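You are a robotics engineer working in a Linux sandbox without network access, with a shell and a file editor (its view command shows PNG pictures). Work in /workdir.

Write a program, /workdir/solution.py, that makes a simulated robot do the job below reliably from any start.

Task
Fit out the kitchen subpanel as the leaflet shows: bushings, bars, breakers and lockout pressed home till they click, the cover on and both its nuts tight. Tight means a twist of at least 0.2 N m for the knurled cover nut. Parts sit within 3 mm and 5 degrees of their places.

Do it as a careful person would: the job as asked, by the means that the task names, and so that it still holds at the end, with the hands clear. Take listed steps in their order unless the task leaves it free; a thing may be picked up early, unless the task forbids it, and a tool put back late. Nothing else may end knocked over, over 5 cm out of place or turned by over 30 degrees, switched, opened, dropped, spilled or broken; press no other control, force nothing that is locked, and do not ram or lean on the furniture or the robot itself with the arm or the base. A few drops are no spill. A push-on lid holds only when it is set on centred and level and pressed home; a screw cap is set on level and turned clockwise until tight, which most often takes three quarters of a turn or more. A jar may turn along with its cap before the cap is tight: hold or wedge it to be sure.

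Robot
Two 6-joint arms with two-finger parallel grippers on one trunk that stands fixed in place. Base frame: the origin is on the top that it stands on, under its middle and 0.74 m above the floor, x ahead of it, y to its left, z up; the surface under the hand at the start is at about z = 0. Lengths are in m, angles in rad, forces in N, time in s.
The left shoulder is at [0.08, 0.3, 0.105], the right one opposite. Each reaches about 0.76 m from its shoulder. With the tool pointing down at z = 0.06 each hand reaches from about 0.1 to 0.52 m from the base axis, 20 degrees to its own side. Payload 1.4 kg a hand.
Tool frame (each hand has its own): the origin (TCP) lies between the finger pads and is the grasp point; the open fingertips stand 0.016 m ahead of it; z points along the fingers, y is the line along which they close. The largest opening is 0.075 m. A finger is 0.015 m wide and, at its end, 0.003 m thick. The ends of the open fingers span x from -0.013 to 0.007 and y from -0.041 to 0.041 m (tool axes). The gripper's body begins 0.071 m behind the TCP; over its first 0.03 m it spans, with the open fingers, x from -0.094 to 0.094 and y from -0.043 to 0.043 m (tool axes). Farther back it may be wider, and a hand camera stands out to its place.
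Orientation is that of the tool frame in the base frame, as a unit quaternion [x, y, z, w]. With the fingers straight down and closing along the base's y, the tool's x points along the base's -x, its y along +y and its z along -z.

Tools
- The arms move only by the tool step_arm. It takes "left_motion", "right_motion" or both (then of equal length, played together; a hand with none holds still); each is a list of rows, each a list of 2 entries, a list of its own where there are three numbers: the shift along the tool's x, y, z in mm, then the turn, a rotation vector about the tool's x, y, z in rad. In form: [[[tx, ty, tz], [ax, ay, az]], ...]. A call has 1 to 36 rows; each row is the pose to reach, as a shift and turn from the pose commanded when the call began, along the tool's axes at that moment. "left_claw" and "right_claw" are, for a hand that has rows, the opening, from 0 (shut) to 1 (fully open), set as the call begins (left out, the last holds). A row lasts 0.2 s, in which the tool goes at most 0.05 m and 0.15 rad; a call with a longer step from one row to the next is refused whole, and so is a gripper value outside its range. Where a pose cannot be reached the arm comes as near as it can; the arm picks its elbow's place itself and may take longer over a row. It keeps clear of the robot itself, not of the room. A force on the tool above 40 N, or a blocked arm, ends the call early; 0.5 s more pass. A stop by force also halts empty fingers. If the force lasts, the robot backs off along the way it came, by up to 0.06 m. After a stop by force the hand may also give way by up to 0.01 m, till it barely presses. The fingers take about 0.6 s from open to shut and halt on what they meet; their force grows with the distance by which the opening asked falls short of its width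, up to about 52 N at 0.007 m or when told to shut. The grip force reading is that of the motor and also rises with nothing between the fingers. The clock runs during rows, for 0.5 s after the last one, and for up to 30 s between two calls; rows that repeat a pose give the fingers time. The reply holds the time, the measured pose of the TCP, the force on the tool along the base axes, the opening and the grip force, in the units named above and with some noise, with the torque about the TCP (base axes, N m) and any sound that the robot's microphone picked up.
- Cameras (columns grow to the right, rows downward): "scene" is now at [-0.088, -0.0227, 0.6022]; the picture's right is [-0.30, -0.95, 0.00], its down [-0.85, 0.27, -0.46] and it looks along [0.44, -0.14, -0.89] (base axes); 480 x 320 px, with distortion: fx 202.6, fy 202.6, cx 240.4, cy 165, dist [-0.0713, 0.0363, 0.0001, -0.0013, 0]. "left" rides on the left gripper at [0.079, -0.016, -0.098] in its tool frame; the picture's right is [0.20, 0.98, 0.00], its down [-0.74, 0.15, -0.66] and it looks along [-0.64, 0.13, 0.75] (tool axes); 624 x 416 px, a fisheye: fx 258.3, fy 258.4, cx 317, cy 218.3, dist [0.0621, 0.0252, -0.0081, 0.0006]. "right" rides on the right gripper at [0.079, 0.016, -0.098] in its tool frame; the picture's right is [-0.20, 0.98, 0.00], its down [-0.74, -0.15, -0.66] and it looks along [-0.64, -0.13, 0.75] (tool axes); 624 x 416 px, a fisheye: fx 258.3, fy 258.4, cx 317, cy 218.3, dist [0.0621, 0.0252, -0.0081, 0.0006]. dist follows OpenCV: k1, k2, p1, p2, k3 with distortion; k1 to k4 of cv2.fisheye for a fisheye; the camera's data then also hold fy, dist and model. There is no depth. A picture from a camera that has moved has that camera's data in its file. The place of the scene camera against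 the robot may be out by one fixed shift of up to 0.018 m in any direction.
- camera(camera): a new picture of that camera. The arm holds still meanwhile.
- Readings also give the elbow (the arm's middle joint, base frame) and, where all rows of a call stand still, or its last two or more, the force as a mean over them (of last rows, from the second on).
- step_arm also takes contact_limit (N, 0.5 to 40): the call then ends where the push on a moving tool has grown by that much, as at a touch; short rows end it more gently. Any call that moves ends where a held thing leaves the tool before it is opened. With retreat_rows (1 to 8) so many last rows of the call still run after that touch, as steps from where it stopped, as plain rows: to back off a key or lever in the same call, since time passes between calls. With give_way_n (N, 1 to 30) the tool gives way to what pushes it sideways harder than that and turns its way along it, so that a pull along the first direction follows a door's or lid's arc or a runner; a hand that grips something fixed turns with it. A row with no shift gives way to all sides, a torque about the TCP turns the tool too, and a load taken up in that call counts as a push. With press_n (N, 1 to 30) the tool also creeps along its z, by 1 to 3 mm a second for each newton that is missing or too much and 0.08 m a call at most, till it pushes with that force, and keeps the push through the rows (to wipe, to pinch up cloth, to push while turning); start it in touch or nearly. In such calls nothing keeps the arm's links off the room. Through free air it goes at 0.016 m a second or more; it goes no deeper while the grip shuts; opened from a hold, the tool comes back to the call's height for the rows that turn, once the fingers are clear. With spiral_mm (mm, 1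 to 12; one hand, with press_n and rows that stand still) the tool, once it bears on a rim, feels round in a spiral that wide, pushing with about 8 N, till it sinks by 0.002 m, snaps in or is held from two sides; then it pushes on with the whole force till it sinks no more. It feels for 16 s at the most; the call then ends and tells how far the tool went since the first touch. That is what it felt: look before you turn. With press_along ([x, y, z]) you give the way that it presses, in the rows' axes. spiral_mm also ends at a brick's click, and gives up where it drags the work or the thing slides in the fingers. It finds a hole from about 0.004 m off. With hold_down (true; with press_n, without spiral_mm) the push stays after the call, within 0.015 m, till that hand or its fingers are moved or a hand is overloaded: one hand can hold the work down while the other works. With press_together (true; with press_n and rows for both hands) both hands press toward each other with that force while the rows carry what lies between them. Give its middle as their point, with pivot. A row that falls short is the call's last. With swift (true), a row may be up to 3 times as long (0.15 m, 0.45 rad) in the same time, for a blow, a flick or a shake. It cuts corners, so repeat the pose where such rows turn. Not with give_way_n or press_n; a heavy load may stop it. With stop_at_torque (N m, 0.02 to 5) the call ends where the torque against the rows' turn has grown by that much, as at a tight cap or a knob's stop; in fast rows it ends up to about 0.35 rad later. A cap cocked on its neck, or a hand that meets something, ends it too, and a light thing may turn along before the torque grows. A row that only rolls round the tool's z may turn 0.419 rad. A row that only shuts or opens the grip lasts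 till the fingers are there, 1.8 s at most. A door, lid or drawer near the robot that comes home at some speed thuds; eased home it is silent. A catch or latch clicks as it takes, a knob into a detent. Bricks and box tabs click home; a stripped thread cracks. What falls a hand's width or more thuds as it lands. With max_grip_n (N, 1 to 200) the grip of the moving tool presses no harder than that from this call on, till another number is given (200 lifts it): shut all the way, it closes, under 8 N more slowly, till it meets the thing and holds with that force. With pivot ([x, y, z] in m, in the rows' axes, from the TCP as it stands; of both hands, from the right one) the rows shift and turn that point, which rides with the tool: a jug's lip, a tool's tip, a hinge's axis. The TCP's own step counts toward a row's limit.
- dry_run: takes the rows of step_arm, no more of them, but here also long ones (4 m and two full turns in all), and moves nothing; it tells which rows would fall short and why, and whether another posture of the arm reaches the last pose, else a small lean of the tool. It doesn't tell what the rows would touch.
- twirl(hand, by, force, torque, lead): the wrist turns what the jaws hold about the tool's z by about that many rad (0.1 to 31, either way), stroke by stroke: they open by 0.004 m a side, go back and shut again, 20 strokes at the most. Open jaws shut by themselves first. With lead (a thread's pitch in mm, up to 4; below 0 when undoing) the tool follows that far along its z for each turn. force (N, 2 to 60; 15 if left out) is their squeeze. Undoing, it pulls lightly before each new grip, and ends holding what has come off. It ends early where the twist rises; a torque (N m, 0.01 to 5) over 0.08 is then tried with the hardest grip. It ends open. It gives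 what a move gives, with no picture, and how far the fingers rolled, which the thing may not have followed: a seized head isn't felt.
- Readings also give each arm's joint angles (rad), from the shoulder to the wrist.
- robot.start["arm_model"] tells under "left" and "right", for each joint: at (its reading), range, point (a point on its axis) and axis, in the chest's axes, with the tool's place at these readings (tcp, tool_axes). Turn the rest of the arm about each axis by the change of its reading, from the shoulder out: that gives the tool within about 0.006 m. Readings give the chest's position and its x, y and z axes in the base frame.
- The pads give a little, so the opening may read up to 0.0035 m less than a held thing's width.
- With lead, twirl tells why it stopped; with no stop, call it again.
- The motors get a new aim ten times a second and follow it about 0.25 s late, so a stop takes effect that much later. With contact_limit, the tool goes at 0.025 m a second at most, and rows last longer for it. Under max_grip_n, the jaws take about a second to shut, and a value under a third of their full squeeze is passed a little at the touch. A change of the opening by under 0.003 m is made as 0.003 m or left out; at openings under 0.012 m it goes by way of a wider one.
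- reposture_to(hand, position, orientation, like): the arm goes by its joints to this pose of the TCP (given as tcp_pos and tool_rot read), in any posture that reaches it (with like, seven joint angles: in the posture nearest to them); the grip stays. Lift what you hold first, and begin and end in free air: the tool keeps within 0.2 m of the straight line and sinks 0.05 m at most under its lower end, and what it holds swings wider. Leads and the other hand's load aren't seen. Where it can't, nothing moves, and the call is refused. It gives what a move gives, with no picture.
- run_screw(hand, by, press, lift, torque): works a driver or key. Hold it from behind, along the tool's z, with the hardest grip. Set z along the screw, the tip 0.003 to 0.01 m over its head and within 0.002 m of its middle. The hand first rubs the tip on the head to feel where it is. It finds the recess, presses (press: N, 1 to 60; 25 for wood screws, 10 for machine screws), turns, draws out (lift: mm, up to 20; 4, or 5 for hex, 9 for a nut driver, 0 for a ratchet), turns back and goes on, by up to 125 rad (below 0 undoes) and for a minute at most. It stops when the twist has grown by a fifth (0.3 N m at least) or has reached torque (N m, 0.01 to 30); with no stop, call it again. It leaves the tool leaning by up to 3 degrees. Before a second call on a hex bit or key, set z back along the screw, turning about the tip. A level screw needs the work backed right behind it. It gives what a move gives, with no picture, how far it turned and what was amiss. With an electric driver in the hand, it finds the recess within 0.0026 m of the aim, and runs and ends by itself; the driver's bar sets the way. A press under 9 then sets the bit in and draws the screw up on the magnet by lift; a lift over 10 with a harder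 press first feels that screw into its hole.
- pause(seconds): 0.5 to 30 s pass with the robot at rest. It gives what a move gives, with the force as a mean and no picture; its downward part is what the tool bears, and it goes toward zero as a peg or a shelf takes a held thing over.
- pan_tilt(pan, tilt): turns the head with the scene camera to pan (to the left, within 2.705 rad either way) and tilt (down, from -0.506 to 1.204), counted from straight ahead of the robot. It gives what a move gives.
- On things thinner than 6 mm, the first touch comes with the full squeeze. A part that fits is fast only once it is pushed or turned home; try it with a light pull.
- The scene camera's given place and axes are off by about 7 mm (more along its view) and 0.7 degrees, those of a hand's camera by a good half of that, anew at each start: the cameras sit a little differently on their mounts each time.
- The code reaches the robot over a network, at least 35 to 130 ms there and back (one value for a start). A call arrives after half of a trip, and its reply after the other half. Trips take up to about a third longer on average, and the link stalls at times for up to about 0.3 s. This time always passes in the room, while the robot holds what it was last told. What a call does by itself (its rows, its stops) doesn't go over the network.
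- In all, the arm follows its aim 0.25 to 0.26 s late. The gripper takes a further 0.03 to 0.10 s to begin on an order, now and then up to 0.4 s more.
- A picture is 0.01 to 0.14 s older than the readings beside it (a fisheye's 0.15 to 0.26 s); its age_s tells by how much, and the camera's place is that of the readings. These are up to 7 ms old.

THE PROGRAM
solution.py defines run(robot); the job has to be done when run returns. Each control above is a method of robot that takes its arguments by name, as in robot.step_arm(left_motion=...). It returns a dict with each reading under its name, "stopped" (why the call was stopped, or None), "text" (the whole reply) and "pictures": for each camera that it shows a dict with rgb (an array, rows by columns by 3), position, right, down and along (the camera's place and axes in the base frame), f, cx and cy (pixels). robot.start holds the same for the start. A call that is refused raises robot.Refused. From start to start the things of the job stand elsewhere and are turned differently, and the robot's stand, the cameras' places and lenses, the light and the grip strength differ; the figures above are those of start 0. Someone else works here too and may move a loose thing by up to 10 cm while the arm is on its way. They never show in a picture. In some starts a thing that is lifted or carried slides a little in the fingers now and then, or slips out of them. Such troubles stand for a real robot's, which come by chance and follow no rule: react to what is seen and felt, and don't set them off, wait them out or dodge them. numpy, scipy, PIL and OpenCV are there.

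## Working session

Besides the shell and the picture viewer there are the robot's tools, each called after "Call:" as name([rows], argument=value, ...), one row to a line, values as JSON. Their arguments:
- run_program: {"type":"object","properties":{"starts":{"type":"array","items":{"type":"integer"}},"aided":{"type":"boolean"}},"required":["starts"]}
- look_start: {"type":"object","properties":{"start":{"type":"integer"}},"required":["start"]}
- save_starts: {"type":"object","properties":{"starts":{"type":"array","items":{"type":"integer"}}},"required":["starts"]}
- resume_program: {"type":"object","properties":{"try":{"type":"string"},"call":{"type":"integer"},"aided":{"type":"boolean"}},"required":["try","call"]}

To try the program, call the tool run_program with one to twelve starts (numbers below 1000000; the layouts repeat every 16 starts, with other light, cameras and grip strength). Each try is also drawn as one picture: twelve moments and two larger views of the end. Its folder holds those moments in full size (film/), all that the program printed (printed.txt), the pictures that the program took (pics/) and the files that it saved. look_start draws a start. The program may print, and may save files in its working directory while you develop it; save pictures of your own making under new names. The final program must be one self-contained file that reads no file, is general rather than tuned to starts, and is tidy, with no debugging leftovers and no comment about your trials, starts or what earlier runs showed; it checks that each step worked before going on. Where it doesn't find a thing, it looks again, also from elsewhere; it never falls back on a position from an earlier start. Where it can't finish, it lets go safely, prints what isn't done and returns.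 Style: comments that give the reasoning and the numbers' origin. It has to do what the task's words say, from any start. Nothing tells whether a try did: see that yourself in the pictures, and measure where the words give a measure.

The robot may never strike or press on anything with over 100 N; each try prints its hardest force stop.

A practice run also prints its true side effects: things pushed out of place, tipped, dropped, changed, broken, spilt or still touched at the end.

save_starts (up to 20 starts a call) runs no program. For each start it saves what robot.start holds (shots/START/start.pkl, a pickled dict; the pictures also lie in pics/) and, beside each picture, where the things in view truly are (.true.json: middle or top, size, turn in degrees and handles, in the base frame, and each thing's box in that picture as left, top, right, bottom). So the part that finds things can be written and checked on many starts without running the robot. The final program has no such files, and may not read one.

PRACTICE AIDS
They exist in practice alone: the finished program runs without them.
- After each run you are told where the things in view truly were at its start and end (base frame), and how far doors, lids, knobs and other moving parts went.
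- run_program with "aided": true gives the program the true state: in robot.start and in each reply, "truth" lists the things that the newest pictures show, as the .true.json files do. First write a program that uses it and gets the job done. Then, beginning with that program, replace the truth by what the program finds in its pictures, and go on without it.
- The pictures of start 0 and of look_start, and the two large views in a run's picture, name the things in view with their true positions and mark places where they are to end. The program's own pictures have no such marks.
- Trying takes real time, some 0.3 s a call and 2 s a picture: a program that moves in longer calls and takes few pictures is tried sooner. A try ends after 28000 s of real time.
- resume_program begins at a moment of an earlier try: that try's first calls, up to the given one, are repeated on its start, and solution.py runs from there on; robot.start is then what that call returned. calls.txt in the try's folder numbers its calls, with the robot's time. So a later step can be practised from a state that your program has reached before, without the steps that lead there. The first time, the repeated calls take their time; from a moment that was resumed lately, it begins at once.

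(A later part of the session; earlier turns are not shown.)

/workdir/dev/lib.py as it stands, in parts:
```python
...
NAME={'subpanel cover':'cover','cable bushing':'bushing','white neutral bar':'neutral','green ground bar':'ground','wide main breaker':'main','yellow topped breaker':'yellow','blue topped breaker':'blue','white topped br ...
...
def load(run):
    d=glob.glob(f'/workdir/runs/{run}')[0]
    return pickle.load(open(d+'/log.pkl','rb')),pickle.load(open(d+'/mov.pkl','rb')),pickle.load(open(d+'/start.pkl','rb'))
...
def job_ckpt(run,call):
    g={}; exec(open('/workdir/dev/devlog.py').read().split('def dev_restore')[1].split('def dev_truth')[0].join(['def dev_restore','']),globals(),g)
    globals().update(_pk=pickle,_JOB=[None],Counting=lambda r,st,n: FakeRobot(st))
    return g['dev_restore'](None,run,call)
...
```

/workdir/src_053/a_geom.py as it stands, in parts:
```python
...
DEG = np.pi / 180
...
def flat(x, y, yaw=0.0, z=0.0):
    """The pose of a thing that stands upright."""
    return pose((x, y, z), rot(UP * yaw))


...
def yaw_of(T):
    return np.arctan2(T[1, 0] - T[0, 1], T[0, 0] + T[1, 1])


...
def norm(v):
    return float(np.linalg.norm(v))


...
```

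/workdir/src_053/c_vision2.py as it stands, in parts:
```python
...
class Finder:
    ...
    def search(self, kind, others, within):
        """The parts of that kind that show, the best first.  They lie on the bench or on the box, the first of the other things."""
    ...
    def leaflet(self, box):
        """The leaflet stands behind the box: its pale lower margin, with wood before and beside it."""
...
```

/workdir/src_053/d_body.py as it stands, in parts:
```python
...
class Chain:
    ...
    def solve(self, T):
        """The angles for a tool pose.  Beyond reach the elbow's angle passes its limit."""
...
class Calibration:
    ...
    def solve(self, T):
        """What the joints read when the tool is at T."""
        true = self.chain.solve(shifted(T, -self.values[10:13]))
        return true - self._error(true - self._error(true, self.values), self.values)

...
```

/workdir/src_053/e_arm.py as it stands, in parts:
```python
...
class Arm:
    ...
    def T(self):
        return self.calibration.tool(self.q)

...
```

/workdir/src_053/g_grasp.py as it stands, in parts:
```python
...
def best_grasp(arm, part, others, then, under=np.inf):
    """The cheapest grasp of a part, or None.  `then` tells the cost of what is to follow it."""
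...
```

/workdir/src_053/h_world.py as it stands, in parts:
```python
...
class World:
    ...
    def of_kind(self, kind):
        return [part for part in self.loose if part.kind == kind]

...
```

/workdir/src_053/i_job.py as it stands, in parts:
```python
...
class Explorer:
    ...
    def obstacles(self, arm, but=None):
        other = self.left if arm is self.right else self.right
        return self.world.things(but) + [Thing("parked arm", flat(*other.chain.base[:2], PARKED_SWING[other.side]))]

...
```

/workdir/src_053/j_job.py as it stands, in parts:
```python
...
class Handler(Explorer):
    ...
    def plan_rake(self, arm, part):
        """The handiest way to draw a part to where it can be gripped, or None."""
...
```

```bash
cd /workdir && cat dev/devlog.py dev/lib.py; sed -n 60,330p src/c_vision2.py
```

```text
import pickle as _pk, time as _time, os as _os
np.set_printoptions(suppress=True,linewidth=190,precision=3)
TW=np.array([1000]*3+[1/DEG]*3)
_LOG=[];_MOV=[];_N=[0];_TAG=['']; _JOB=[None]
def dev_tag(t): _TAG[0]=t
def dev_picture(arm,pic,view):
    j=_JOB[0]
    _LOG.append(dict(name=_TAG[0],pic=pic,side=arm.side,q=arm.q.copy(),w=arm.opening,cal=arm.calibration.values.copy(),place=view.place.copy(),T=arm.T,time=arm.reply.get('time'),held=arm.held and (arm.held.kind,arm.held.T.copy()),
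        things=[(t.kind,t.T.copy()) for t in j.dev_things()] if j else []))
def dev_move(arm,args):
    r=arm.reply
    extra=[l for l in r['text'].split('\n') if l and not any(l.startswith(x) for x in ('left_','right_','time','chest','head','left joints allow','right joints allow'))]
    _MOV.append(dict(tag=_TAG[0],side=arm.side,aim=arm.aim.copy(),q=arm.q.copy(),T=arm.T,bias=arm.bias.copy(),args={k:(len(v) if 'motion' in k else v) for k,v in args.items()},rep={k:v for k,v in r.items() if k not in('pictures','text')},extra=extra))
    extra=[l for l in extra if 'stops so far' not in l]
    if extra or r['stopped'] and 'contact_limit' not in args: dev_print('  note',arm.side,r['stopped'],extra)
def dev_print(*a):
    with open('dev.txt','a') as f: print(f"[{_MOV[-1]['rep']['time'] if _MOV else 0:.0f}s p{len(_LOG)} m{len(_MOV)}]",*a,file=f)
def dev_save(start=None):
    _pk.dump(_LOG,open('log.pkl','wb')); _pk.dump(_MOV,open('mov.pkl','wb'))
    if start is not None: _pk.dump(start,open('start.pkl','wb'))
def dev_candidate(*a): pass
class Counting:
    """robot proxy that counts calls like calls.txt does"""
    def __init__(self,robot,start=None,n=0): self._r=robot; self.start=start or robot.start; self.Refused=robot.Refused; self.n=n; self.truth=None
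    def __getattr__(self,name):
        f=getattr(self._r,name)
        def call(**k):
            self.n+=1; r=f(**k)
            if r.get('truth') is not None: self.truth=r['truth']
            return r
        return call
def dev_state(job):
    def arm(a): return dict(values=a.calibration.values,sightings=a.calibration.sightings,fingers=a.calibration.fingers,aim=a.aim,bias=a.bias,reply={k:v for k,v in a.reply.items() if k!='pictures'},
        held=a.held and (a.held.kind,a.held.T),grasp=a.grasp and (tuple(a.grasp.grip),)+tuple(a.grasp[1:]),as_gripped=a.as_gripped,guessed=a.aim_guessed)
    w=job.world
    return dict(arms={a.side:arm(a) for a in job.arms},box=w.box.T,leaflet=w.leaflet.T,fitted=[k for k,s in enumerate(STEPS) if any(s is d for d in w.fitted)],loose=[(p.kind,p.T,p.facing,p.unsure) for p in w.loose],last_seen=job.last_seen,upset=w.upset,out=job.out.side)
def dev_checkpoint(name=''):
    job=_JOB[0]; dev_print('  ckpt',job.robot.n,name); _pk.dump(dev_state(job),open(f'ckpt_{job.robot.n}.pkl','wb'))
def dev_restore(robot,run,call):
    d=f'/workdir/runs/{run}/'; s=_pk.load(open(d+f'ckpt_{call}.pkl','rb'))
    job=Job(Counting(robot,_pk.load(open(d+'start.pkl','rb')),call)); _JOB[0]=job; job.dev_things=lambda: job.world.things()
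    for a in job.arms:
        e=s['arms'][a.side]; c=a.calibration; c.values,c.sightings,c.fingers=e['values'],e['sightings'],e['fingers']
        a.take({**e['reply'],'text':''}); a.aim,a.bias,a.as_gripped,a.aim_guessed=e['aim'],e['bias'],e['as_gripped'],e['guessed']
        a.held=e['held'] and Thing(*e['held']); a.grasp=e['grasp'] and Grasp(Grip(*e['grasp'][0]),*e['grasp'][1:])
    w=job.world; w.box=Thing('box',s['box']); w.leaflet=Thing('leaflet',s['leaflet'])
    for k in s['fitted']: w.add_to_box(STEPS[k])
    for k,T,f,*u in s['loose']:
        t=Thing(k,T); t.facing=f; t.unsure=any(u); w.loose.append(t)
    job.last_seen=s.get('last_seen',job.last_seen)
    w.upset=s.get('upset',False)
    job.out=job.right if s['out']=='right' else job.left
    return job
def dev_truth(word):
    t=_JOB[0].robot.truth
    t=t.get('things',t) if isinstance(t,dict) else t or []
    return [{k:v for k,v in e.items() if k not in('box','name','size')} for e in t if word in e.get('name','')]
def dev_trouble(t):
    import traceback
    dev_print('TROUBLE',t if isinstance(t,Trouble) else ' | '.join(l.strip() for l in traceback.format_exc().split('\n')[-8:] if '^^' not in l))
import os,sys,pickle,json,glob,time
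os.environ['OMP_NUM_THREADS']='1'; os.environ['OPENBLAS_NUM_THREADS']='1'
for _f in sorted(glob.glob('/workdir/src/*.py')): exec(compile(open(_f).read(),_f,'exec'))
np.set_printoptions(suppress=True,linewidth=190,precision=3)
TW=np.array([1000]*3+[1/DEG]*3)
NAME={'subpanel cover':'cover','cable bushing':'bushing','white neutral bar':'neutral','green ground bar':'ground','wide main breaker':'main','yellow topped breaker':'yellow','blue topped breaker':'blue','white topped breaker':'white','knurled cover nut':'nut'}
def start(s): return pickle.load(open(f'/workdir/shots/{s}/start.pkl','rb'))
def truth(s):
    th={}
    for c in ('scene','left','right'):
        for t in json.load(open(f'/workdir/shots/{s%16}/pics/000_{c}.true.json'))['things']:
            if t['name'] in NAME: th[(NAME[t['name']],tuple(t['centre']))]=t['yaw']+90
    return [Thing(k[0],flat(k[1][0],k[1][1],v*DEG)) for k,v in th.items()]
def draw(view,things,sc=2,gamma=0.75,pts=()):
    im=cv2.resize(view.rgb[...,::-1],None,fx=sc,fy=sc,interpolation=cv2.INTER_CUBIC); im=np.clip((np.maximum(im,0)/255.)**gamma*270,0,255).astype(np.uint8)
    for t in things:
        P=view.outline(t,[o for o in things if o is not t])[0]
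        for u in view.pixel(apply(t.T,P)): cv2.circle(im,tuple(((u+0.5)*sc-0.5).round().astype(int)),1 if sc>3 else 0,(255,0,255),-1)
    for u in pts: cv2.circle(im,tuple(((u+0.5)*sc-0.5).round().astype(int)),1 if sc>3 else 0,(0,255,255),-1)
    return np.ascontiguousarray(im[::-1,::-1] if view.lens.fisheye else im)
def tile(ims,cols,out='/workdir/tmp/a.png',names=None):
    ims=[np.ascontiguousarray(i) for i in ims]
    for i,n in zip(ims,names or []): cv2.putText(i,str(n),(4,14),0,0.5,(0,255,255),1)
    h=max(i.shape[0] for i in ims); w=max(i.shape[1] for i in ims)
    ims=[cv2.copyMakeBorder(i,0,h-i.shape[0],0,w-i.shape[1],0) for i in ims]
    while len(ims)%cols: ims.append(np.zeros_like(ims[0]))
    cv2.imwrite(out,np.vstack([np.hstack(ims[i:i+cols]) for i in range(0,len(ims),cols)]))
class FakeRobot:
    def __init__(self,st): self.start=st
def dev_picture(*a): pass
def dev_print(*a): print(*a)
def dev_tag(*a): pass
def dev_checkpoint(*a): pass
def dev_move(*a): pass
def load(run):
    d=glob.glob(f'/workdir/runs/{run}')[0]
    return pickle.load(open(d+'/log.pkl','rb')),pickle.load(open(d+'/mov.pkl','rb')),pickle.load(open(d+'/start.pkl','rb'))
def view_from(arms,e,cal=None):
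    a=arms[e['side']]; a.q=e['q']; a.opening=e['w']; a.calibration.values=e['cal'] if cal is None else cal
    return a.view_of(e['pic'])
def labelled():
    for e in pickle.load(open('/workdir/tmp/set.pkl','rb')):
        v=View(e['pic'],e['place']); v.free=e['free']
        loose=[]
        for k,T,sh in e['loose']:
            t=Thing(k,T); t.sh=sh; loose.append(t)
        yield e,v,[Thing(k,T) for k,T in e['fixed']],loose
def dev_candidate(*a): pass
def world_of(run,i):
    """the World at picture i: fitted steps are read from dev.txt"""
    import re
    log,mov,st=load(run); arms={k:Arm(FakeRobot(st),k) for k in ('left','right')}; return log,arms,fitted_at(run)
def fitted_at(run):
    import re
    out=[]; k=None
    for l in open(glob.glob(f'/workdir/runs/{run}')[0]+'/dev.txt'):
        if '=====' in l: k=int(l.split('=====')[1].split()[0])
        if 'DONE' in l: out.append((int(re.search(r' p(\d+)',l).group(1)),k))
    return out
def box_at(log,arms,fitted,i):
    w=World(list(arms.values())); w.box=Thing('box',log[min(i,len(log)-1)]['things'][0][1])
    for p,k in fitted:
        if p<=i: w.add_to_box(STEPS[k])
    return w
def residual_picture(v,t,others,sc=3,gamma=0.6,reach=3):
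    im=draw(v,[],sc,gamma)[::-1,::-1].copy(); P,N,step,w=v.outline(t,others); uv=v.pixel(apply(t.T,P)); off,cl=v.find_edges(uv,N,step,reach)
    for u,n,o,c in zip(uv,N,off,cl):
        p=tuple(((u+0.5)*sc-0.5).round().astype(int)); good=c>0.25 and abs(o)<0.9
        cv2.circle(im,p,1 if sc<5 else 2,(0,255,0) if good else (255,0,255) if c>0.25 else (0,0,255),-1)
        if c>0.25 and not good: cv2.line(im,p,tuple(((u+o*n+0.5)*sc-0.5).round().astype(int)),(255,255,0),1)
    return im[::-1,::-1].copy()
_BOXES={}
def box_shape(fitted):
    key=tuple(fitted)
    if key not in _BOXES:
        w=World([]); w.box=Thing('box',np.eye(4))
        for k in fitted: w.add_to_box(STEPS[k])
        _BOXES[key]=w.box.shape
    return _BOXES[key]
def set2():
    for e in pickle.load(open('/workdir/tmp/set2.pkl','rb')):
        v=View(e['pic'],e['place']); v.free=e['free']
        yield e,v,Thing('box',e['box'],box_shape(e['fitted'])),[Thing(*t) for t in e['things']],[Thing(*t) for t in e['held']]
def dev_trouble(t): print('TROUBLE',t)
def job_for(s):
    job=Job(FakeRobot(start(s))); w=job.world; b,l=pickle.load(open('/workdir/tmp/layouts2.pkl','rb'))[s]
    w.box,w.leaflet,w.loose=Thing('box',b),Thing('leaflet',l),truth(s); return job
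def job_ckpt(run,call):
    g={}; exec(open('/workdir/dev/devlog.py').read().split('def dev_restore')[1].split('def dev_truth')[0].join(['def dev_restore','']),globals(),g)
    globals().update(_pk=pickle,_JOB=[None],Counting=lambda r,st,n: FakeRobot(st))
    return g['dev_restore'](None,run,call)
def set3(kind):
    for e in pickle.load(open('/workdir/tmp/set3.pkl','rb')):
        if e['kind']!=kind: continue
        v=View(e['pic'],e['place']); v.free=e['free']
        yield e['name'],v,Thing(kind,e['T']),[Thing(k,T,box_shape(e['fitted']) if k=='box' else None) for k,T in e['others']]
def crop_at(v,X,half=26,sc=3):
    u=v.pixel(X[None])[0]; im=cv2.getRectSubPix(v.rgb[...,::-1].copy(),(2*half,2*half),(float(u[0]),float(u[1])))
    im=cv2.resize(im,None,fx=sc,fy=sc,interpolation=cv2.INTER_CUBIC); return np.clip((np.maximum(im,0)/255.)**0.75*270,0,255).astype(np.uint8)[::-1,::-1].copy()
def bars():
    for e in pickle.load(open('/workdir/tmp/bars.pkl','rb')):
        v=View(e['pic'],e['place']); v.free=e['free']
        yield e,v,Thing(e['held'][0],e['T']@e['held'][1]),[Thing(k,T,box_shape(e['fitted']) if k=='box' else None) for k,T in e['things']]
def settled(kind, T):
    """A part's fitted pose, levelled if it is within 8 degrees of one of its ways to lie."""
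    (T, up, _), middle = nearest_rest(kind, T), pose(SHAPES[kind].middle)
    return T @ middle @ pose(R=turn_onto(up, T[2, :3])) @ inv(middle) if T[2, :3] @ up > 0.99 else T


def across(middle, way):
    return np.array([[np.add(middle, (0, y, 0)) + np.multiply(way, s) for s in np.linspace(-7.2, 7.2, 15)] for y in np.linspace(-17, 17, 9)]) * MM


# Upside down, a bushing or a lockout has nearly the same outline, but shows a dark groove where it should be plain.
# For each face that tells: its normal, lines across it, whether it has a groove, and the depth in log brightness
# that lies midway between what plain and grooved faces show.
TELLING = dict(bushing=[(UP, np.array([np.linspace((7, 0, 21.3), (14.3, 0, 21.3), 12) @ rot(UP * a * DEG) for a in range(0, 360, 20)]) * MM, False, 0.033)],
               lockout=[(UP * s, across((0, 0, 10 + 10 * s), (1, 0, 0)), s < 0, 0.18) for s in (1, -1)]
               + [((s, 0, 0), across((8 * s, 0, 10), UP), False, 0.18) for s in (1, -1)])


def balanced(view):
    """The view's tints with its brightness and colour cast taken out; the bench's wood is the standard."""
    tints = tint(cv2.GaussianBlur(view.rgb, (0, 0), 0.7))
    spots = np.c_[grid(*np.linspace(*BENCH, 90).T), np.zeros(90 * 90)]
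    u, v = view.pixel(spots[view.shows(spots)]).round().astype(int).T
    # A camera's cast may be larger than the step from grey to wood, so these two commonest hues are sought as a pair.
    hues, casts = tints[::12, ::12][view.free[::12, ::12] > 0][:, 1:], grid(*[np.arange(-0.88, 0.89, 0.04)] * 2)
    wood, grey = ((cdist(casts + tint(COLOURS[colour])[1:], hues) < 0.08).sum(1) for colour in ("wood", "rim"))
    hue = tint(COLOURS["wood"])[1:] + casts[np.argmax(wood * (grey + 5))]
    wood = tints[v, u][np.linalg.norm(tints[v, u, 1:] - hue, axis=1) < 0.11]
    return tints + (tint(COLOURS["wood"]) - np.median(wood, axis=0) if len(wood) > 50 else 0)


class Finder:
    """Looks for things in one view.  After an upset they needn't stand upright, nor on the bench."""

    def __init__(self, view, upset=False):
        self.view, self.upset, self.tint, self.maps = view, upset, balanced(view), {}

    def likeness(self, colour):
        """From 0 to 1 for each pixel: how well it passes for that material, lit or in shade.
        Saturation changes with the light far more than hue does."""
        def like(rgb):
            level, a, b = tint(rgb)
            strength = math.hypot(a, b)
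            light, x, y = np.moveaxis(self.tint, -1, 0)
            # Darker white would be grey; the lockout's hollow is in deep shade.
            darkest = level - dict(white=0.3, paper=0.3, red=1.5).get(colour, 0.6)
            # Bare metal and a fallen breaker's side mirror the lamps.
            brightest = level + (0.75 if colour == "mirror" or colour == "black" and self.upset else 0.3)
            off = ((light - np.clip(light, darkest, brightest)) / 0.12) ** 2 \
                + (((a * x + b * y) / strength - strength) / (0.05 + 0.19 * strength)) ** 2 \
                + ((a * y - b * x) / strength / (0.05 + 0.06 * strength)) ** 2
            return np.float32(1 / (1 + (off / 3) ** 2))

        if colour not in self.maps:
            # From above, the ground bar's green is a rim under 2 mm wide, which the lens blends with the wood beside it.
            blends = (0, 0.2, 0.35, 0.45) if colour == "green" else (0,)
            self.maps[colour] = np.max([like(np.average([COLOURS[colour], COLOURS["wood"]], 0, (1 - f, f))) for f in blends], 0)
        return self.maps[colour]

    def evidence(self, colour, X):
        """For each point: up to 1 where it shows in that colour, down to -1 where bare wood shows, 0 if hidden."""
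        if ("evidence", colour) not in self.maps:
            own = self.likeness(colour)
            wood = self.likeness("wood")
            self.maps["evidence", colour] = (own - 0.3 * (1 - own) - 0.7 * wood * (1 - own)) * self.view.free
        uv = self.view.pixel(X).astype(np.float32)
        return cv2.remap(self.maps["evidence", colour], uv, None, cv2.INTER_LINEAR, borderValue=0)

    def patches(self, kind, others, most=6, within=np.inf):
        """Middles of the clearest patches of the kind's colour that none of the other things explains."""
        mark, cell = MARKS[kind], 4 * MM
        xs, ys = (np.arange(a, b, cell) for a, b in BENCH.T)
        X = np.c_[grid(xs, ys), np.full(len(xs) * len(ys), mark.middle[2] * MM)]
        level = np.zeros(len(X), np.float32)
        eye = self.view.place[:3, 3]
        possible = np.linalg.norm(X - eye, axis=1) < within
        if mark.colour == "white":  # beyond the bench there is wall, as pale as a part
            possible &= on_bench((eye + (X - eye) * eye[2] / (eye[2] - X[0, 2]))[:, :2] - (0, 0.02))
        for other in others * (mark.colour == "black"):  # an arm's shoulder is as dark as the main breaker
            possible &= (other.kind != "pedestal") | (np.linalg.norm((X - other.T[:3, 3])[:, :2], axis=1) > 0.18)
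        seen = np.flatnonzero(self.view.shows(X) & possible)
        uv = self.view.pixel(X[seen])
        u, v = uv.round().astype(int).T
        level[seen] = self.likeness(mark.colour)[v, u] * (1 - 0.7 * self.likeness("wood")[v, u])
        coloured = level[seen] > 0.15
        if coloured.any():
            explained = self.view.trace(others, uv[coloured]).thing >= 0
            if self.upset:  # only what has about the same colour explains a patch, give or take some pixels
                explained = np.any([np.linalg.norm((self.view.trace(others, uv[coloured] + d).tint - tint(COLOURS[mark.colour])) * (0.4, 1, 1), axis=1) < 0.4
                                    for d in grid((-4, 0, 4), (-4, 0, 4))], axis=0) & explained
            level[seen[coloured]] *= ~explained
        level = cv2.GaussianBlur(level.reshape(len(xs), len(ys)), (0, 0), 0.35 * mark.width * MM / cell).ravel()
        found = []
        while len(found) < most and level.max() > 0.17:
            found.append(X[level.argmax()])
            level[np.linalg.norm(X - found[-1], axis=1) < (mark.span + mark.width / 2) * MM] = 0
        return found

    def pattern(self, thing, others):
        """Points on the thing's visible skin and just outside its outline, in its own axes, by colour."""
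        view, eye = self.view, self.view.place[:3, 3]
        uv = view.pixel(apply(thing.T, thing.shape.points))
        cell = max(1.0, np.sqrt(np.ptp(uv, axis=0).prod() / (3000 if thing.shape.radius > 0.1 else 350)))
        us, vs = (np.arange(a - 2.5 * cell, b + 2.5 * cell, cell) for a, b in zip(uv.min(0), uv.max(0)))
        uv = grid(us, vs)
        hits, clear = view.trace([thing] + others, uv), view.trace([thing], uv).thing < 0
        skin = hits.thing == 0
        ring = clear & (hits.thing < 0) & (cv2.dilate(np.uint8(skin).reshape(len(us), -1), np.ones((5, 5))).ravel() > 0)
        depth = np.where(skin, hits.depth, norm(thing.middle - eye))
        P = apply(inv(thing.T), eye + view.rays(uv) * depth[:, None])
        colours = np.array([s.colour for s in thing.shape.solids])[hits.solid * skin]
        return {c: P[skin & (colours == c)] for c in set(colours[skin])}, P[ring]

    def match(self, thing, others, shifts):
        """How well the thing's colouring fits at each level shift of its pose, from -1 to 1."""
        (skin, ring), key = self.pattern(thing, others), MARKS[thing.kind].colour
        if not skin:
            return np.full(len(shifts), -1.0)
        total, weights = 0, 0
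        for colour, P in skin.items():  # a small patch of its own colour tells more than its size
            weight = np.sqrt(len(P)) * (2 if colour == key else 1)
            total += weight * self.evidence(colour, apply(thing.T, P[::1 + len(P) // 150]) + shifts[:, None]).mean(1)
            weights += weight
        if len(ring) == 0:
            return total / weights
        spill = self.evidence(key, apply(thing.T, ring[::1 + len(ring) // 150]) + shifts[:, None])
        return total / weights - np.maximum(spill, 0).mean(1)

    def poses_at(self, kind, patch, others, turns=None, rest=np.eye(4)):
        """The likeliest poses, each with its match, of a thing that lies like `rest` with its mark in line with that patch."""
        mark, eye = MARKS[kind], self.view.place[:3, 3]
        spot, period = apply(rest, np.array(mark.middle) * MM), mark.period if abs(rest[2, 2]) > 0.99 else 360
        patch = eye + (patch - eye) * (spot[2] - eye[2]) / (patch[2] - eye[2])
        steps = np.linspace(-1, 1, 11) * mark.span * MM
        shifts = np.c_[grid(steps, steps), np.zeros(len(steps) ** 2)]
        found = []
        for yaw in np.arange(-period / 2, period / 2 + 1e-3 * (not period), 12) * DEG if turns is None else turns:
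            T = flat(*(patch - rot(UP * yaw) @ spot)[:2], yaw) @ rest
            scores = self.match(Thing(kind, T), others, shifts)
            found.append((scores.max(), yaw, shifted(T, shifts[scores.argmax()])))
        best = []
        for score, yaw, T in sorted(found, key=lambda f: -f[0]):
            if all(abs(wrap(yaw - other, (period or 360) * DEG)) > 20 * DEG for _, other, _ in best):
                best.append((score, yaw, T))
        return [(score, T) for score, _, T in best[:3] if score > best[0][0] - 0.15]

    def confirm(self, kind, T, others, reaches=(7, 5, 3, 2, 2)):
        """Fits the edges from a rough pose.  Returns a mark out of 1 for edges and colouring, and the fit."""
        thing = Thing(kind, T)
        spread = spread_of(6, 3, 8 if thing.tipped or thing.foot > 12 * MM else 1, 10)
        fit = self.view.fit(thing, others, spread_for(T, spread), reaches)
        match = self.match(Thing(kind, fit.T), others, np.zeros((1, 3)))[0] if fit.count >= FEW else 0.0
        return (2 * fit.share + match) / 3 * np.clip(match / 0.25, 0, 1), fit

    def belied(self, kind, T, others):
        """From 0 to 1: how plainly the face that is seen most squarely isn't the one that it should be."""
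        sight = unit(self.view.place[:3, 3] - apply(T, SHAPES[kind].middle)) @ T[:3, :3]
        normal, lines, grooved, depth = max(TELLING[kind], key=lambda face: sight @ face[0])
        X = apply(T, lines.reshape(-1, 3))
        uv = self.view.pixel(X)
        shown = self.view.shows(X) & (self.view.trace([Thing(kind, T)] + others, uv).thing == 0)
        light = map_coordinates(self.view.light, uv.T[::-1], order=1, mode="nearest").reshape(len(lines), -1)[shown.reshape(len(lines), -1).all(1)]
        if sight @ normal < 0.45 or len(light) < 4:
            return 0.0
        banks = np.minimum(np.maximum.accumulate(light, 1), np.maximum.accumulate(light[:, ::-1], 1)[:, ::-1])
        groove = np.clip((np.median((banks - light).max(1)) / depth - 0.7) / 0.6, 0, 1)
        return 1 - groove if grooved else groove

    def doubt(self, kind, T, others):
        """What to take off a pose's mark.  Most parts land upright, all but the nearly square lockout;
        few stay aslant, none with nothing to lean on, and none floats or is sunk in the bench or in another thing."""
        if not self.upset or kind not in RESTS:
            return 0.0
        thing, (T, up, turns) = Thing(kind, T), nearest_rest(kind, T)
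        aslant = 0 if T[2, :3] @ up > 0.97 else 0.04 if touches(thing, others, 4 * MM) else 0.15
        sunk = 0.02 * max(0, -thing.foot / MM - 5) + 0.15 * overlap(thing, others)
        afloat = 0.15 * (thing.foot > 12 * MM and not touches(thing, others, 6 * MM))
        return (0.02 if kind == "lockout" else 0.05) * turns + aslant + sunk + afloat + 0.25 * (kind in TELLING and self.belied(kind, T, others))

    def best_of(self, kind, poses, others):
        """The best of several rough poses.  Shadows mislead the rough pose of a fallen part, so the best three get a wider try."""
        tried = sorted(((self.confirm(kind, T, others), T) for T in poses), key=lambda t: -t[0][0])
        wider = [self.confirm(kind, T, others, (14, 10, 7, 5, 3, 2, 2)) for (mark, _), T in tried[:3] if self.upset and mark > 0.35]
        return max([first for first, _ in tried] + wider, key=lambda t: t[0] - self.doubt(kind, t[1].T, others), default=(0.0, None))

    def best_at(self, kind, patch, others):
        """The best pose of a part whose mark is in line with that patch.  After an upset it may lie in any way on
        whatever is under it; failing that, it may lean on something, or lie on the box's rim or in one of its holes."""
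        def best_lying(ups, grounds):
            found = [self.poses_at(kind, patch, others, rest=raised(laid(kind, turn_onto(up, UP)), z)) for up in ups for z in grounds]
            least = max(0.05, max(poses[0][0] for poses in found) - 0.3)
            return self.best_of(kind, [T for poses in found for match, T in poses[:2 if self.upset else 3] if match > least], others)

        def worth(tried):
            return tried[0] - self.doubt(kind, tried[1].T, others) if tried[1] else -1

        if not self.upset:
            return best_lying([UP], [0])
        eye, ups = self.view.place[:3, 3], [up for up, _ in RESTS[kind]]
        hit = self.view.trace(others, self.view.pixel(patch[None]))
        ground = max(0, eye[2] + hit.depth[0] * unit(patch - eye)[2])
        tried = [best_lying(ups, [ground])]
        if -1 < worth(tried[0]) < 0.8:
            toward_x, toward_y = LEANING[kind]
            leaning = [(math.sin(a), 0, math.cos(a)) for a in toward_x] + [(0, math.sin(a), math.cos(a)) for a in toward_y]
            grounds = [z * MM for z in (0, FLOOR - 10.5, RIM) if abs(z * MM - ground) > 4 * MM and others[0].distance(patch[None]) < 0.06]
            tried += [best_lying(leaning, [z]) for z in {0, ground}] + [best_lying(ups, [z]) for z in grounds]
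        return max(tried, key=worth)

    def face(self, thing, others):
        """A breaker's ends differ only by its handle and screw, so the evidence of views is added up."""
        if thing.kind in BREAKERS and thing.facing < 0.25:
            (mark, fit), (turned, other) = (self.confirm(thing.kind, thing.T @ flat(0, 0, a), others) for a in (0, np.pi))
            thing.facing += (mark - turned) * min(1.0, fit.count / 200) ** 2
            if thing.facing < 0:
                thing.T, thing.facing = other.T, -thing.facing

    def refind(self, thing, others):
        """Whether a known thing is there (above 0) or gone (below 0), and its fit.  From one posture to the next it
        seems to move some mm.  In shade its colours may fail to match, so many good edges will do alone."""
        def surety(tried):
            mark, fit = tried
            return max(min(mark - 0.42, fit.share - 0.45), (fit.share - 0.72) if fit.count >= 45 else -1)

        kind, best = thing.kind, self.confirm(thing.kind, thing.T, others)
        patch = apply(thing.T, np.array(MARKS[kind].middle) * MM)
        if surety(best) < 0.2:
            turns = np.array([-12, 0, 12] if MARKS[kind].period or thing.tipped else [0]) * DEG
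            poses = self.poses_at(kind, patch, others, turns, raised(thing.T, -thing.foot * (thing.foot < 9 * MM)))
            best = max([best] + [self.confirm(kind, T, others) for _, T in poses], key=surety)
        doubt = self.doubt(kind, best[1].T, others)
        if thing.unsure or doubt > 0.2:
            mark, fit = other = self.best_at(kind, patch, others)
            if fit and surety(other) > 0:
                alike = kind == "lockout" and abs(fit.T[:3, 2] @ best[1].T[:3, 2]) > 0.9  # only its hollow can tell these apart
                best = other if mark - self.doubt(kind, fit.T, others) - best[0] + doubt > (0.12 if alike else 0.02) else best
        return surety(best), best[1]

    def search(self, kind, others, within):
        """The parts of that kind that show, the best first.  They lie on the bench or on the box, the first of the other things."""
        # In the many ways that it may have fallen, a pale part fits a scrap of paper too, but with under 85 edge points.
        found, least = [], 85 if self.upset and MARKS[kind].colour in ("white", "black") else 45
        for patch in self.patches(kind, others, within=within):
            things = [thing for _, thing in found]
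            if self.view.trace(things, self.view.pixel(patch[None]) + grid((-3, 3), (-3, 3))).thing.max() >= 0:
                continue
            mark, fit = self.best_at(kind, patch, others + things)
            if mark > 0.56 and fit.count >= least and not overlap(thing := Thing(kind, fit.T), others + things) \
                    and mark - self.doubt(kind, fit.T, others) > 0.5 and (abs(thing.foot) < 12 * MM or touches(thing, others[:1], 6 * MM)):
                found.append((mark, thing))
        return [thing for _, thing in sorted(found, key=lambda f: -f[0])]

    def leaflet(self, box):
        """The leaflet stands behind the box: its pale lower margin, with wood before and beside it."""
        slant = SHAPES["leaflet"].lean
        edge = [(0, y, z) for y in np.linspace(-0.2, 0.2, 30) for z in (0.003, 0.009)]
        sides = [(0, y, z) for y in (-0.207, -0.2, 0.2, 0.207) for z in np.linspace(0.01, 0.25, 14)]
        around = [(x, y, 0) for y in np.linspace(-0.22, 0.22, 30) for x in (-0.006, -0.018)]
        around += [(0, y, z) for y in (-0.23, -0.217, 0.217, 0.23) for z in np.linspace(0.0, 0.1, 12)]
        places = apply(box.T, np.c_[grid(np.arange(0.11, 0.31, 0.005), np.arange(-0.2, 0.12, 0.006)), np.zeros(40 * 54)])
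        hidden = copy.copy(self.view)
        hidden.free = self.view.free.copy()
        hidden.hide(apply(box.T, box.shape.points), 1)
        paper = (self.likeness("paper") * (self.tint[..., 0] > tint(COLOURS["wood"])[0]) - self.likeness("wood")) * hidden.free
        best = (-np.inf, None)
        for yaw in yaw_of(box.T) + np.arange(-25, 26, 2.5) * DEG:
            inner, outer = (cv2.remap(paper, self.view.pixel(np.array(P) @ slant @ rot(UP * yaw).T + places[:, None])
                                      .astype(np.float32), None, cv2.INTER_LINEAR).mean(1) for P in (edge + sides, around))
            k = (inner - outer).argmax()
            best = max(best, (inner[k] - outer[k], flat(*places[k, :2], yaw)), key=lambda b: b[0])
        return best
```

```bash
cd /workdir && cat src/d_body.py; grep -l "plan_rake" dev/*.py; cat dev/mkck.py
```

```text
# ----------------------------------------------------------------------------
# The robot's body: where an arm is for given joint angles, and what room it needs.
# ----------------------------------------------------------------------------

# The hand as the controller counts it when it keeps the robot clear of itself, fitted to within 5 mm to where
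# dry_run falls short.  Centres and radii (mm) at a finger's tip, root and heel, the slide's end, the body and the camera.
HULL = np.array([(-3.6, 0, 0, 21), (-4, 10.3, -59, 26.2), (-51.5, 0, -58, 34.5), (2.5, 44.5, -78, 8),
                 (-35.6, 0, -85, 49.3), (82.6, 19.4, -114.7, 24.5)]) * MM


class Chain:
    """One arm's kinematics in closed form.  The six angles are: swing about the base, rise of the
    upper arm, bend of the elbow, bend of the wrist, sideways lean and roll of the tool."""

    def __init__(self, model, chest):
        used = [0, 1, 3, 4, 5, 6]  # the model's third joint is fixed
        point, axis = np.array(model["point"])[used] + chest, np.array(model["axis"])[used]
        tool = pose(np.array(model["tcp"]) + chest, Rotation.from_matrix(np.array(model["tool_axes"]).T).as_matrix())
        wrist = point[5] + axis[5] * (axis[5] @ (point[4] - point[5]))  # where the last two axes meet
        self.base, self.wrist = point[0] * (1, 1, 0), apply(inv(tool), wrist)
        out = unit((wrist - self.base) * (1, 1, 0))
        in_plane = np.c_[(np.vstack([point[1:4], wrist]) - self.base) @ out, np.r_[point[1:4, 2], wrist[2]]]
        self.shoulder, self.links = in_plane[0], np.linalg.norm(np.diff(in_plane, axis=0), axis=1)
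        rising = np.cross(out, UP)
        sense = np.sign((axis * [UP, rising, rising, rising, out, -tool[:3, 2]]).sum(1))
        ends = self.solve(tool) + (sense * (np.array(model["range"])[used].T - np.array(model["at"])[used]))
        self.low, self.high = ends.min(0), ends.max(0)

    def solve(self, T):
        """The angles for a tool pose.  Beyond reach the elbow's angle passes its limit."""
        x, y, z = T[:3, :3] @ self.wrist + T[:3, 3] - self.base
        swing = math.atan2(y, x)
        M = rot(-swing * UP) @ T[:3, :3] * (-1, 1, -1)
        lean, side, roll = math.atan2(-M[0, 2], M[2, 2]), -math.asin(np.clip(M[1, 2], -1, 1)), math.atan2(M[1, 0], M[1, 1])
        a, b, c = self.links
        r, h = math.hypot(x, y) - c * math.sin(lean) - self.shoulder[0], z + c * math.cos(lean) - self.shoulder[1]
        cosine = (r * r + h * h - a * a - b * b) / (2 * a * b)
        elbow = -math.acos(max(cosine, -1)) if cosine < 1 else cosine - 1
        rise = math.atan2(h, r) - math.atan2(b * math.sin(elbow), a + b * math.cos(elbow))
        return np.array([swing, rise, elbow, lean - rise - elbow, side, roll])

    def bones(self, q):
        """The shoulder, elbow, wrist joint and wrist centre."""
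        slopes = np.cumsum(q[1:4]) - (0, 0, np.pi / 2)
        r = self.shoulder[0] + np.cumsum(np.r_[0, self.links * np.cos(slopes)])
        z = self.shoulder[1] + np.cumsum(np.r_[0, self.links * np.sin(slopes)])
        return self.base + np.c_[r * math.cos(q[0]), r * math.sin(q[0]), z]

    def tool(self, q):
        R = rot(UP * q[0]) @ rot((0, -q[1:4].sum(), 0)) @ rot((q[4], 0, 0)) @ hand_down(q[5])
        return pose(self.bones(q)[3] - R @ self.wrist, R)

    def slack(self, q):
        """How far the nearest joint is from its limit.  A nearly straight elbow counts as a limit too, with twice
        the margin: there a tenth of a rad is only 5 mm of reach, and its friction reads as a large force."""
        return min((q - self.low).min(), (self.high - q).min(), -0.3 - q[2], (-0.3 - q[2]) / 2)

    def own_room(self, q, opening):
        """How far the hand stays outside the room that the controller keeps round the upper arm and the base plate."""
        fingers = HULL[:4] + np.outer((1, 1, 1, 0), (0, opening / 2, 0, 0))
        hull = placed(self.tool(q), np.vstack([fingers, fingers * (1, -1, 1, 1), HULL[4:]]))
        plate = self.base + np.array([(13, -80, 48), (13, 80, 48)]) * MM
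        gaps = []
        for (a, b), radius in ((self.bones(q)[:2], 39.5 * MM), (plate, 20.5 * MM)):
            nearest = a + np.outer(np.clip((hull[:, :3] - a) @ (b - a) / norm(b - a) ** 2, 0, 1), b - a)
            gaps.append((np.linalg.norm(hull[:, :3] - nearest, axis=1) - hull[:, 3]).min() - radius)
        return min(gaps)

    def spheres(self, q):
        """The forearm and the wrist motor, which sticks out ahead: rows of centre and radius."""
        _, elbow, joint, wrist = self.bones(q)
        lean = q[1:4].sum()
        ahead = np.array([math.cos(q[0]) * math.cos(lean), math.sin(q[0]) * math.cos(lean), math.sin(lean)])
        centres = np.vstack([np.linspace(elbow, joint, 7), wrist + np.outer((0, 0.035, 0.07), ahead)])
        return np.c_[centres, np.full(len(centres), 0.043)]


FULL_OPENING = 0.075

# A finger's cross-sections in tool axes (mm): z, back edge x, front edge x, and its inner and outer face
# counted outward from the pad.  The first table is measured from its outline in the hand cameras, the
# second by touching it to an edge: it is felt 2 mm sooner than seen, and has a heel that the camera misses.
FINGER = np.array([(15.3, -4.8, 7, 0, 2.3), (-11, -27.3, 7, 0, 7.1), (-50.3, -64.4, 7, 3.2, 23.4), (-71, -85, 7, 3.2, 30)]) * MM
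FELT_FINGER = np.array([(17.5, -4.8, 7, 0, 2.3), (-9, -28, 7, 0, 6.8), (-33, -51, 7, 2, 16.5), (-49, -92, 7, 3.2, 23),
                        (-71, -94, 7, 3.2, 30)]) * MM
TIP = FELT_FINGER[0, 0]
# The slide that carries the fingers, from the figures given for the gripper's body.
SLIDE = np.array(list(itertools.product(np.linspace(-0.085, 0, 6), np.linspace(-0.06, 0.06, 7), [-0.083])))


def skin_between(a, b, spacing):
    """Points on the skin of the left-hand finger, shut, between two of its cross-sections."""
    points = []
    for z, back, front, inner, outer in np.linspace(a, b, 2 + int(np.abs(a - b).max() / spacing)):
        xs, ys = np.linspace(back, front, 2 + int((front - back) / spacing)), np.linspace(inner, outer, 2 + int((outer - inner) / spacing))
        points += [(x, y, z) for x in xs for y in ys if x in (xs[0], xs[-1]) or y in (ys[0], ys[-1])]
    return np.array(points)


SEEN_SKIN = [skin_between(a, b, 8 * MM) for a, b in zip(FINGER, FINGER[1:])]
FELT_SKIN = [skin_between(a, b, s * MM) for a, b, s in zip(FELT_FINGER, FELT_FINGER[1:], (4, 6, 9, 14))]


def finger_points(opening, skin=FELT_SKIN):
    return [(piece + (0, opening / 2, 0)) * (1, side, 1) for side in (-1, 1) for piece in skin]


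def finger_outline(opening):
    """Points and directions round the fingers' ends, as their own camera sees them."""
    z, back, front, inner, outer = FINGER[:3].T
    loop = np.vstack([np.c_[front, outer, z][::-1], [(front[0], 0, z[0])], np.c_[back, inner, z]])
    points, directions = [], []
    for side in (-1, 1):
        corners = (loop + (0, opening / 2, 0)) * (1, side, 1)
        for a, b, n, part in zip(corners, corners[1:], (20, 14, 1, 5, 14, 10), (1, 1, 1, 1, 1, 0.6)):
            points.append(a + np.outer((np.arange(n) + 0.5) / n * part, b - a))
            directions.append(np.tile(side * unit(b - a), (n, 1)))
    return np.vstack(points), np.vstack(directions)


def hand_spheres(opening, camera):
    """The hand in tool axes as rows of centre and radius: fingers, slide, motor, camera and its stick."""
    groups = [(np.vstack(finger_points(opening)), 0.0), (SLIDE, 0.013),
              (np.array([(-0.044, 0, z) for z in (-0.11, -0.14)]), 0.04),
              (camera[None, :3, 3] - 0.008 * camera[:3, 2], 0.021),
              (np.linspace(camera[:3, 3] - 0.03 * camera[:3, 2], (-0.03, 0, -0.13), 5), 0.012)]
    return np.vstack([np.c_[centres, np.full(len(centres), r)] for centres, r in groups])


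def placed(T, spheres):
    return np.c_[apply(T, spheres[:, :3]), spheres[:, 3]]


def clearance(spheres, things, enough=0.03):
    """The least distance from the spheres to the things, up to `enough`."""
    least = enough
    for thing in things:
        local = apply(inv(thing.T), spheres[:, :3])
        near = (np.abs(local - thing.shape.middle) - thing.shape.half).max(1) - spheres[:, 3] < least
        if near.any():
            least = min(least, (thing.shape.distance(local[near]) - spheres[near, 3]).min())
    return least


class Calibration:
    """What lies between an arm's readings and where it truly is.  It is fitted to sightings of the
    box, which is screwed to the bench, and of the arm's own fingers."""

    # What to expect before any sighting, and the sigmas.  The cameras' are those given; the others are
    # measured: nearly all of the stated 2 to 6 degrees is in the wrist, and the sag is the same in both arms.
    EXPECTED = np.r_[np.zeros(6), np.array([-0.4, 0, -1.1, -0.8]) * DEG, np.zeros(9)]
    SPREAD = np.r_[np.array([1, 0.8, 0.8, 2.5, 2.5, 2.5]) * DEG,  # each joint's offset
                   np.full(4, 0.6 * DEG),                         # four joints' sag under the arm's weight
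                   spread_of(3, 1.5, 1, 1)[:3],                   # a shift of the whole; the sigma is that of drift()
                   spread_of(5, 5, 0.4, 0.4)]                     # the camera's shift and turn on its mount
    UNEXPLAINED = spread_of(0.5, 0.5, 0.15, 0.15)  # what this model leaves over in one sighting

    def __init__(self, chain, camera):
        self.chain, self.given_camera = chain, camera
        self.values, self.spread = self.EXPECTED.copy(), self.SPREAD.copy()
        self.ahead = chain.solve(pose(chain.base + (0.31, 0, 0.05), hand_down(0)))
        self.sightings, self.fingers = [], None

    def _error(self, q, values):
        rise, slope, lean = np.cumsum(q[1:4])
        levers = (0, math.cos(rise) + math.cos(slope) - 1, math.cos(slope) + math.sin(lean) / 2 - 1,
                  math.sin(lean) * math.cos(q[4]), math.sin(q[4]) * math.cos(lean), 0)
        return values[:6] + np.r_[0, values[6:10], 0] * levers

    def tool(self, q, values=None):
        """Where the tool is when the joints read q."""
        values = self.values if values is None else values
        return shifted(self.chain.tool(q + self._error(q, values)), values[10:13])

    def solve(self, T):
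        """What the joints read when the tool is at T."""
        true = self.chain.solve(shifted(T, -self.values[10:13]))
        return true - self._error(true - self._error(true, self.values), self.values)

    def drift(self, values=None):
        """How far the tool is from its reading straight ahead of the shoulder, where the readings are truest."""
        return (self.tool(self.ahead, values) - self.chain.tool(self.ahead))[:3, 3]

    def camera(self, values=None):
        """The camera in tool axes."""
        return moved(self.given_camera, (self.values if values is None else values)[13:])

    def note_box(self, q, view, fit):
        """Keeps one sighting: the box as the camera saw it with the joints at q."""
        seen = inv(view.place) @ fit.T
        self.sightings.append((q, seen, self._weight(seen, fit.information, self.UNEXPLAINED)))

    def note_fingers(self, view, fit):
        seen = inv(view.place) @ fit.T
        self.fingers = (seen, self._weight(seen, fit.information, self.UNEXPLAINED / 3))

    @staticmethod
    def _weight(seen, information, noise):
        """Turns a twist at the camera into errors of unit size."""
        R, p = seen[:3, :3], seen[:3, 3]
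        to_camera = np.block([[R, np.cross(p, R.T).T], [np.zeros((3, 3)), R]])
        covariance = to_camera @ np.linalg.inv(information + np.eye(6)) @ to_camera.T + np.diag(noise ** 2)
        return np.linalg.inv(np.linalg.cholesky(covariance))

    def refit(self, box):
        def errors(values):
            camera = self.camera(values)
            rows = [w @ twist_to(self.tool(q, values) @ camera, box @ inv(seen)) for q, seen, w in self.sightings[-40:]]
            rows = [row / (1 + row @ row / 20) ** 0.25 for row in rows]  # a bad sighting must not pull hard
            if self.fingers:
                rows.append(self.fingers[1] @ twist_to(camera, inv(self.fingers[0])))
            return np.concatenate(rows + [(np.r_[values[:10], self.drift(values), values[13:]] - self.EXPECTED) / self.spread])

        self.values = least_squares(errors, self.values, x_scale=self.SPREAD, method="lm", ftol=1e-3).x
dev/t120.py
dev/t46.py
dev/t57.py
dev/t73.py
dev/t83.py
dev/t86.py
dev/t9.py
from lib import *
log,mov,st=load('010_start7')
e=log[122]; m=mov[356]; print(e['name'],m['tag'],m['args'],m['rep']['time'],e['time'])
def arm(side):
    l=[x for x in log[:123] if x['side']==side][-1]; mm=[x for x in mov[:357] if x['side']==side][-1]
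    d=dict(values=l['cal'],sightings=[],fingers=None,aim=mm['aim'],bias=mm['bias'],reply=m['rep'],held=None,grasp=None,as_gripped=None,guessed=False)
    if side=='right':
        g=GRASPS['nut'][0]; d.update(held=e['held'],grasp=(tuple(g.grip),)+tuple(g[1:]),guessed=True)
        a=Arm(FakeRobot(st),'right'); a.take(m['rep']); d['aim']=shifted(d['aim'],UP*(a.reading[2,3]-d['aim'][2,3]-6.2/3500))
    return d
th=e['things']; print([t[0] for t in th])
s=dict(arms={k:arm(k) for k in('left','right')},box=th[0][1],leaflet=th[1][1],fitted=[k for p,k in fitted_at('010_start7')],loose=[(k,T,1.0) for k,T in th[5:]],out='right')
print(s['fitted']); pickle.dump(s,open('/workdir/runs/010_start7/ckpt_479.pkl','wb'))
print(m['rep'].keys())
```

```bash
cd /workdir && grep -n "ckpt" runs/055_start304/dev.txt | tail -5; grep -n "ckpt" runs/055_start303/dev.txt | sed -n 25,32p; cat > dev/t140.py <<'E'
from lib import *
import lib; lib.dev_print=lambda *a: None
import re
ck=[int(re.search(r'ckpt (\d+)',l).group(1)) for l in open('/workdir/runs/055_start304/dev.txt') if 'ckpt' in l and 'aligned' not in l]
job=job_ckpt('055_start304',ck[-2]); w=job.world
print([ (p.kind,p.T[:3,3].round(3)) for p in w.loose], w.leaflet.T[:3,3], yaw_of(w.leaflet.T))
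a=job.left; print(a.chain.base,a.chain.shoulder,a.chain.links,a.chain.wrist,a.chain.low,a.chain.high)
nut=w.of_kind('nut')[0]
for x in (0.68,0.70,0.71,0.72,0.73,0.74,0.75,0.76,0.77):
    nut.T=flat(x,0.058,0)
    t=time.time(); g=best_grasp(a,nut,job.obstacles(a,nut),ferrying); r=None if g else job.plan_rake(a,nut)
    print(x,round(norm(nut.T[:2,3]-a.chain.base[:2]),3),g and round(g.cost,2), r and (round(r.cost,2),r.opening,r.way.round(3),a.solve(r.T).round(2)),round(time.time()-t,1))
E
cd dev && python t140.py
```

```text
398:[983s p109 m456]   ckpt 565 aligned
419:[1152s p110 m521]   ckpt 631 
441:[1251s p119 m567]   ckpt 686 aligned
462:[1405s p120 m618]   ckpt 738 
473:[1440s p124 m633]   ckpt 757 aligned
343:[765s p96 m366]   ckpt 462 
355:[793s p100 m384]   ckpt 484 aligned
366:[809s p101 m393]   ckpt 494 
378:[838s p106 m407]   ckpt 513 aligned
386:[849s p107 m414]   ckpt 521 
408:[935s p116 m452]   ckpt 568 aligned
429:[1095s p117 m517]   ckpt 634 
443:[1147s p129 m530]   ckpt 659 trouble
[('nut', array([0.581, 0.051, 0.   ])), ('lockout', array([ 0.182, -0.573, -0.003]))] [ 0.5   -0.202  0.   ] -0.00849310769202564
[0.06 0.3  0.  ] [0.02  0.105] [0.264 0.252 0.074] [-0.044  0.    -0.166] [-3.019 -0.489 -2.814 -0.205 -1.536 -2.06 ] [2.583 3.107 0.205 2.867 1.536 2.059]
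0.68 0.666 None (np.float64(0.73), 0.075, array([-0.064,  0.064, -0.   ]), array([-0.2 ,  0.37, -0.49,  1.14, -0.52,  1.28])) 6.9
0.7 0.684 None (np.float64(0.77), 0.025, array([-0.078,  0.045, -0.   ]), array([-0.39,  0.43, -0.57,  1.02, -0.11, -1.65])) 6.4
0.71 0.694 None (np.float64(0.87), 0.075, array([-0.078,  0.045, -0.   ]), array([-0.38,  0.47, -0.72,  1.34, -0.13, -1.64])) 6.2
0.72 0.703 None (np.float64(0.87), 0.075, array([-0.078,  0.045, -0.   ]), array([-0.38,  0.42, -0.61,  1.29, -0.14, -1.64])) 5.5
0.73 0.712 None (np.float64(0.87), 0.075, array([-0.078,  0.045, -0.   ]), array([-0.37,  0.35, -0.48,  1.22, -0.14, -1.64])) 4.9
0.74 0.722 None (np.float64(1.24), 0.075, array([-0.064,  0.064, -0.   ]), array([-0.38,  0.33, -0.48,  1.24, -0.14, -1.89])) 3.8
0.75 0.731 None None 1.4
0.76 0.741 None None 1.3
0.77 0.75 None None 1.4
```

```bash
cd /workdir && cat > dev/t141.py <<'E'
from lib import *
import collections
# where the nuts and bars stand in the 16 layouts, from the runs' and shots' truth
pos=collections.defaultdict(set)
for f in glob.glob('/workdir/shots/*/pics/000_*.true.json'):
    s=int(f.split('/')[3])
    for t in json.load(open(f))['things']:
        if t['name'] in NAME and NAME[t['name']]=='nut': pos[s%16].add(tuple(np.round(t['centre'][:2],3)))
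L=pickle.load(open('/workdir/tmp/layouts2.pkl','rb'))
for k in range(16):
    b,l=L[k]; print(k,b[:2,3].round(3),l[:2,3].round(3),round(yaw_of(l)/DEG),[tuple(map(float,p)) for p in sorted(pos[k])][:6],len(pos[k]))
E
cd dev && python t141.py
```

```text
0 [ 0.329 -0.15 ] [ 0.504 -0.206] 0 [(0.58, 0.051), (0.652, 0.069)] 2
1 [ 0.329 -0.2  ] [ 0.509 -0.287] -3 [(0.58, 0.113), (0.591, 0.021)] 2
2 [ 0.329 -0.2  ] [ 0.544 -0.25 ] 2 [(0.474, -0.07), (0.582, 0.106)] 2
3 [ 0.329 -0.2  ] [ 0.559 -0.268] 5 [(0.554, 0.054), (0.649, 0.005)] 2
4 [ 0.329 -0.2  ] [ 0.539 -0.334] -5 [(0.6, 0.038), (0.675, 0.028)] 2
5 [ 0.329 -0.2  ] [ 0.54 -0.24] -6 [(0.448, 0.11), (0.664, 0.026)] 2
6 [ 0.3 -0.3] [ 0.489 -0.377] -3 [(0.456, -0.164), (0.596, -0.024)] 2
7 [ 0.329 -0.2  ] [ 0.554 -0.298] -2 [(0.572, 0.05), (0.595, -0.028)] 2
8 [ 0.329 -0.2  ] [ 0.564 -0.23 ] 0 [(0.506, -0.057), (0.599, 0.125)] 2
9 [ 0.329 -0.2  ] [ 0.543 -0.299] -8 [(0.547, 0.022), (0.606, 0.035)] 2
10 [ 0.281 -0.15 ] [ 0.501 -0.163] -5 [(0.4, -0.019), (0.549, 0.175)] 2
11 [ 0.329 -0.15 ] [ 0.504 -0.278] -2 [(0.561, 0.064), (0.607, -0.021)] 2
12 [ 0.329 -0.2  ] [ 0.528 -0.287] 2 [(0.432, 0.025), (0.677, 0.02)] 2
13 [ 0.329 -0.2  ] [ 0.534 -0.257] -8 [(0.428, 0.12), (0.62, 0.009)] 2
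14 [ 0.329 -0.2  ] [ 0.539 -0.245] 5 [(0.531, 0.04), (0.619, 0.015)] 2
15 [ 0.329 -0.2  ] [ 0.539 -0.292] 10 [(0.443, -0.093), (0.602, 0.071)] 2
```

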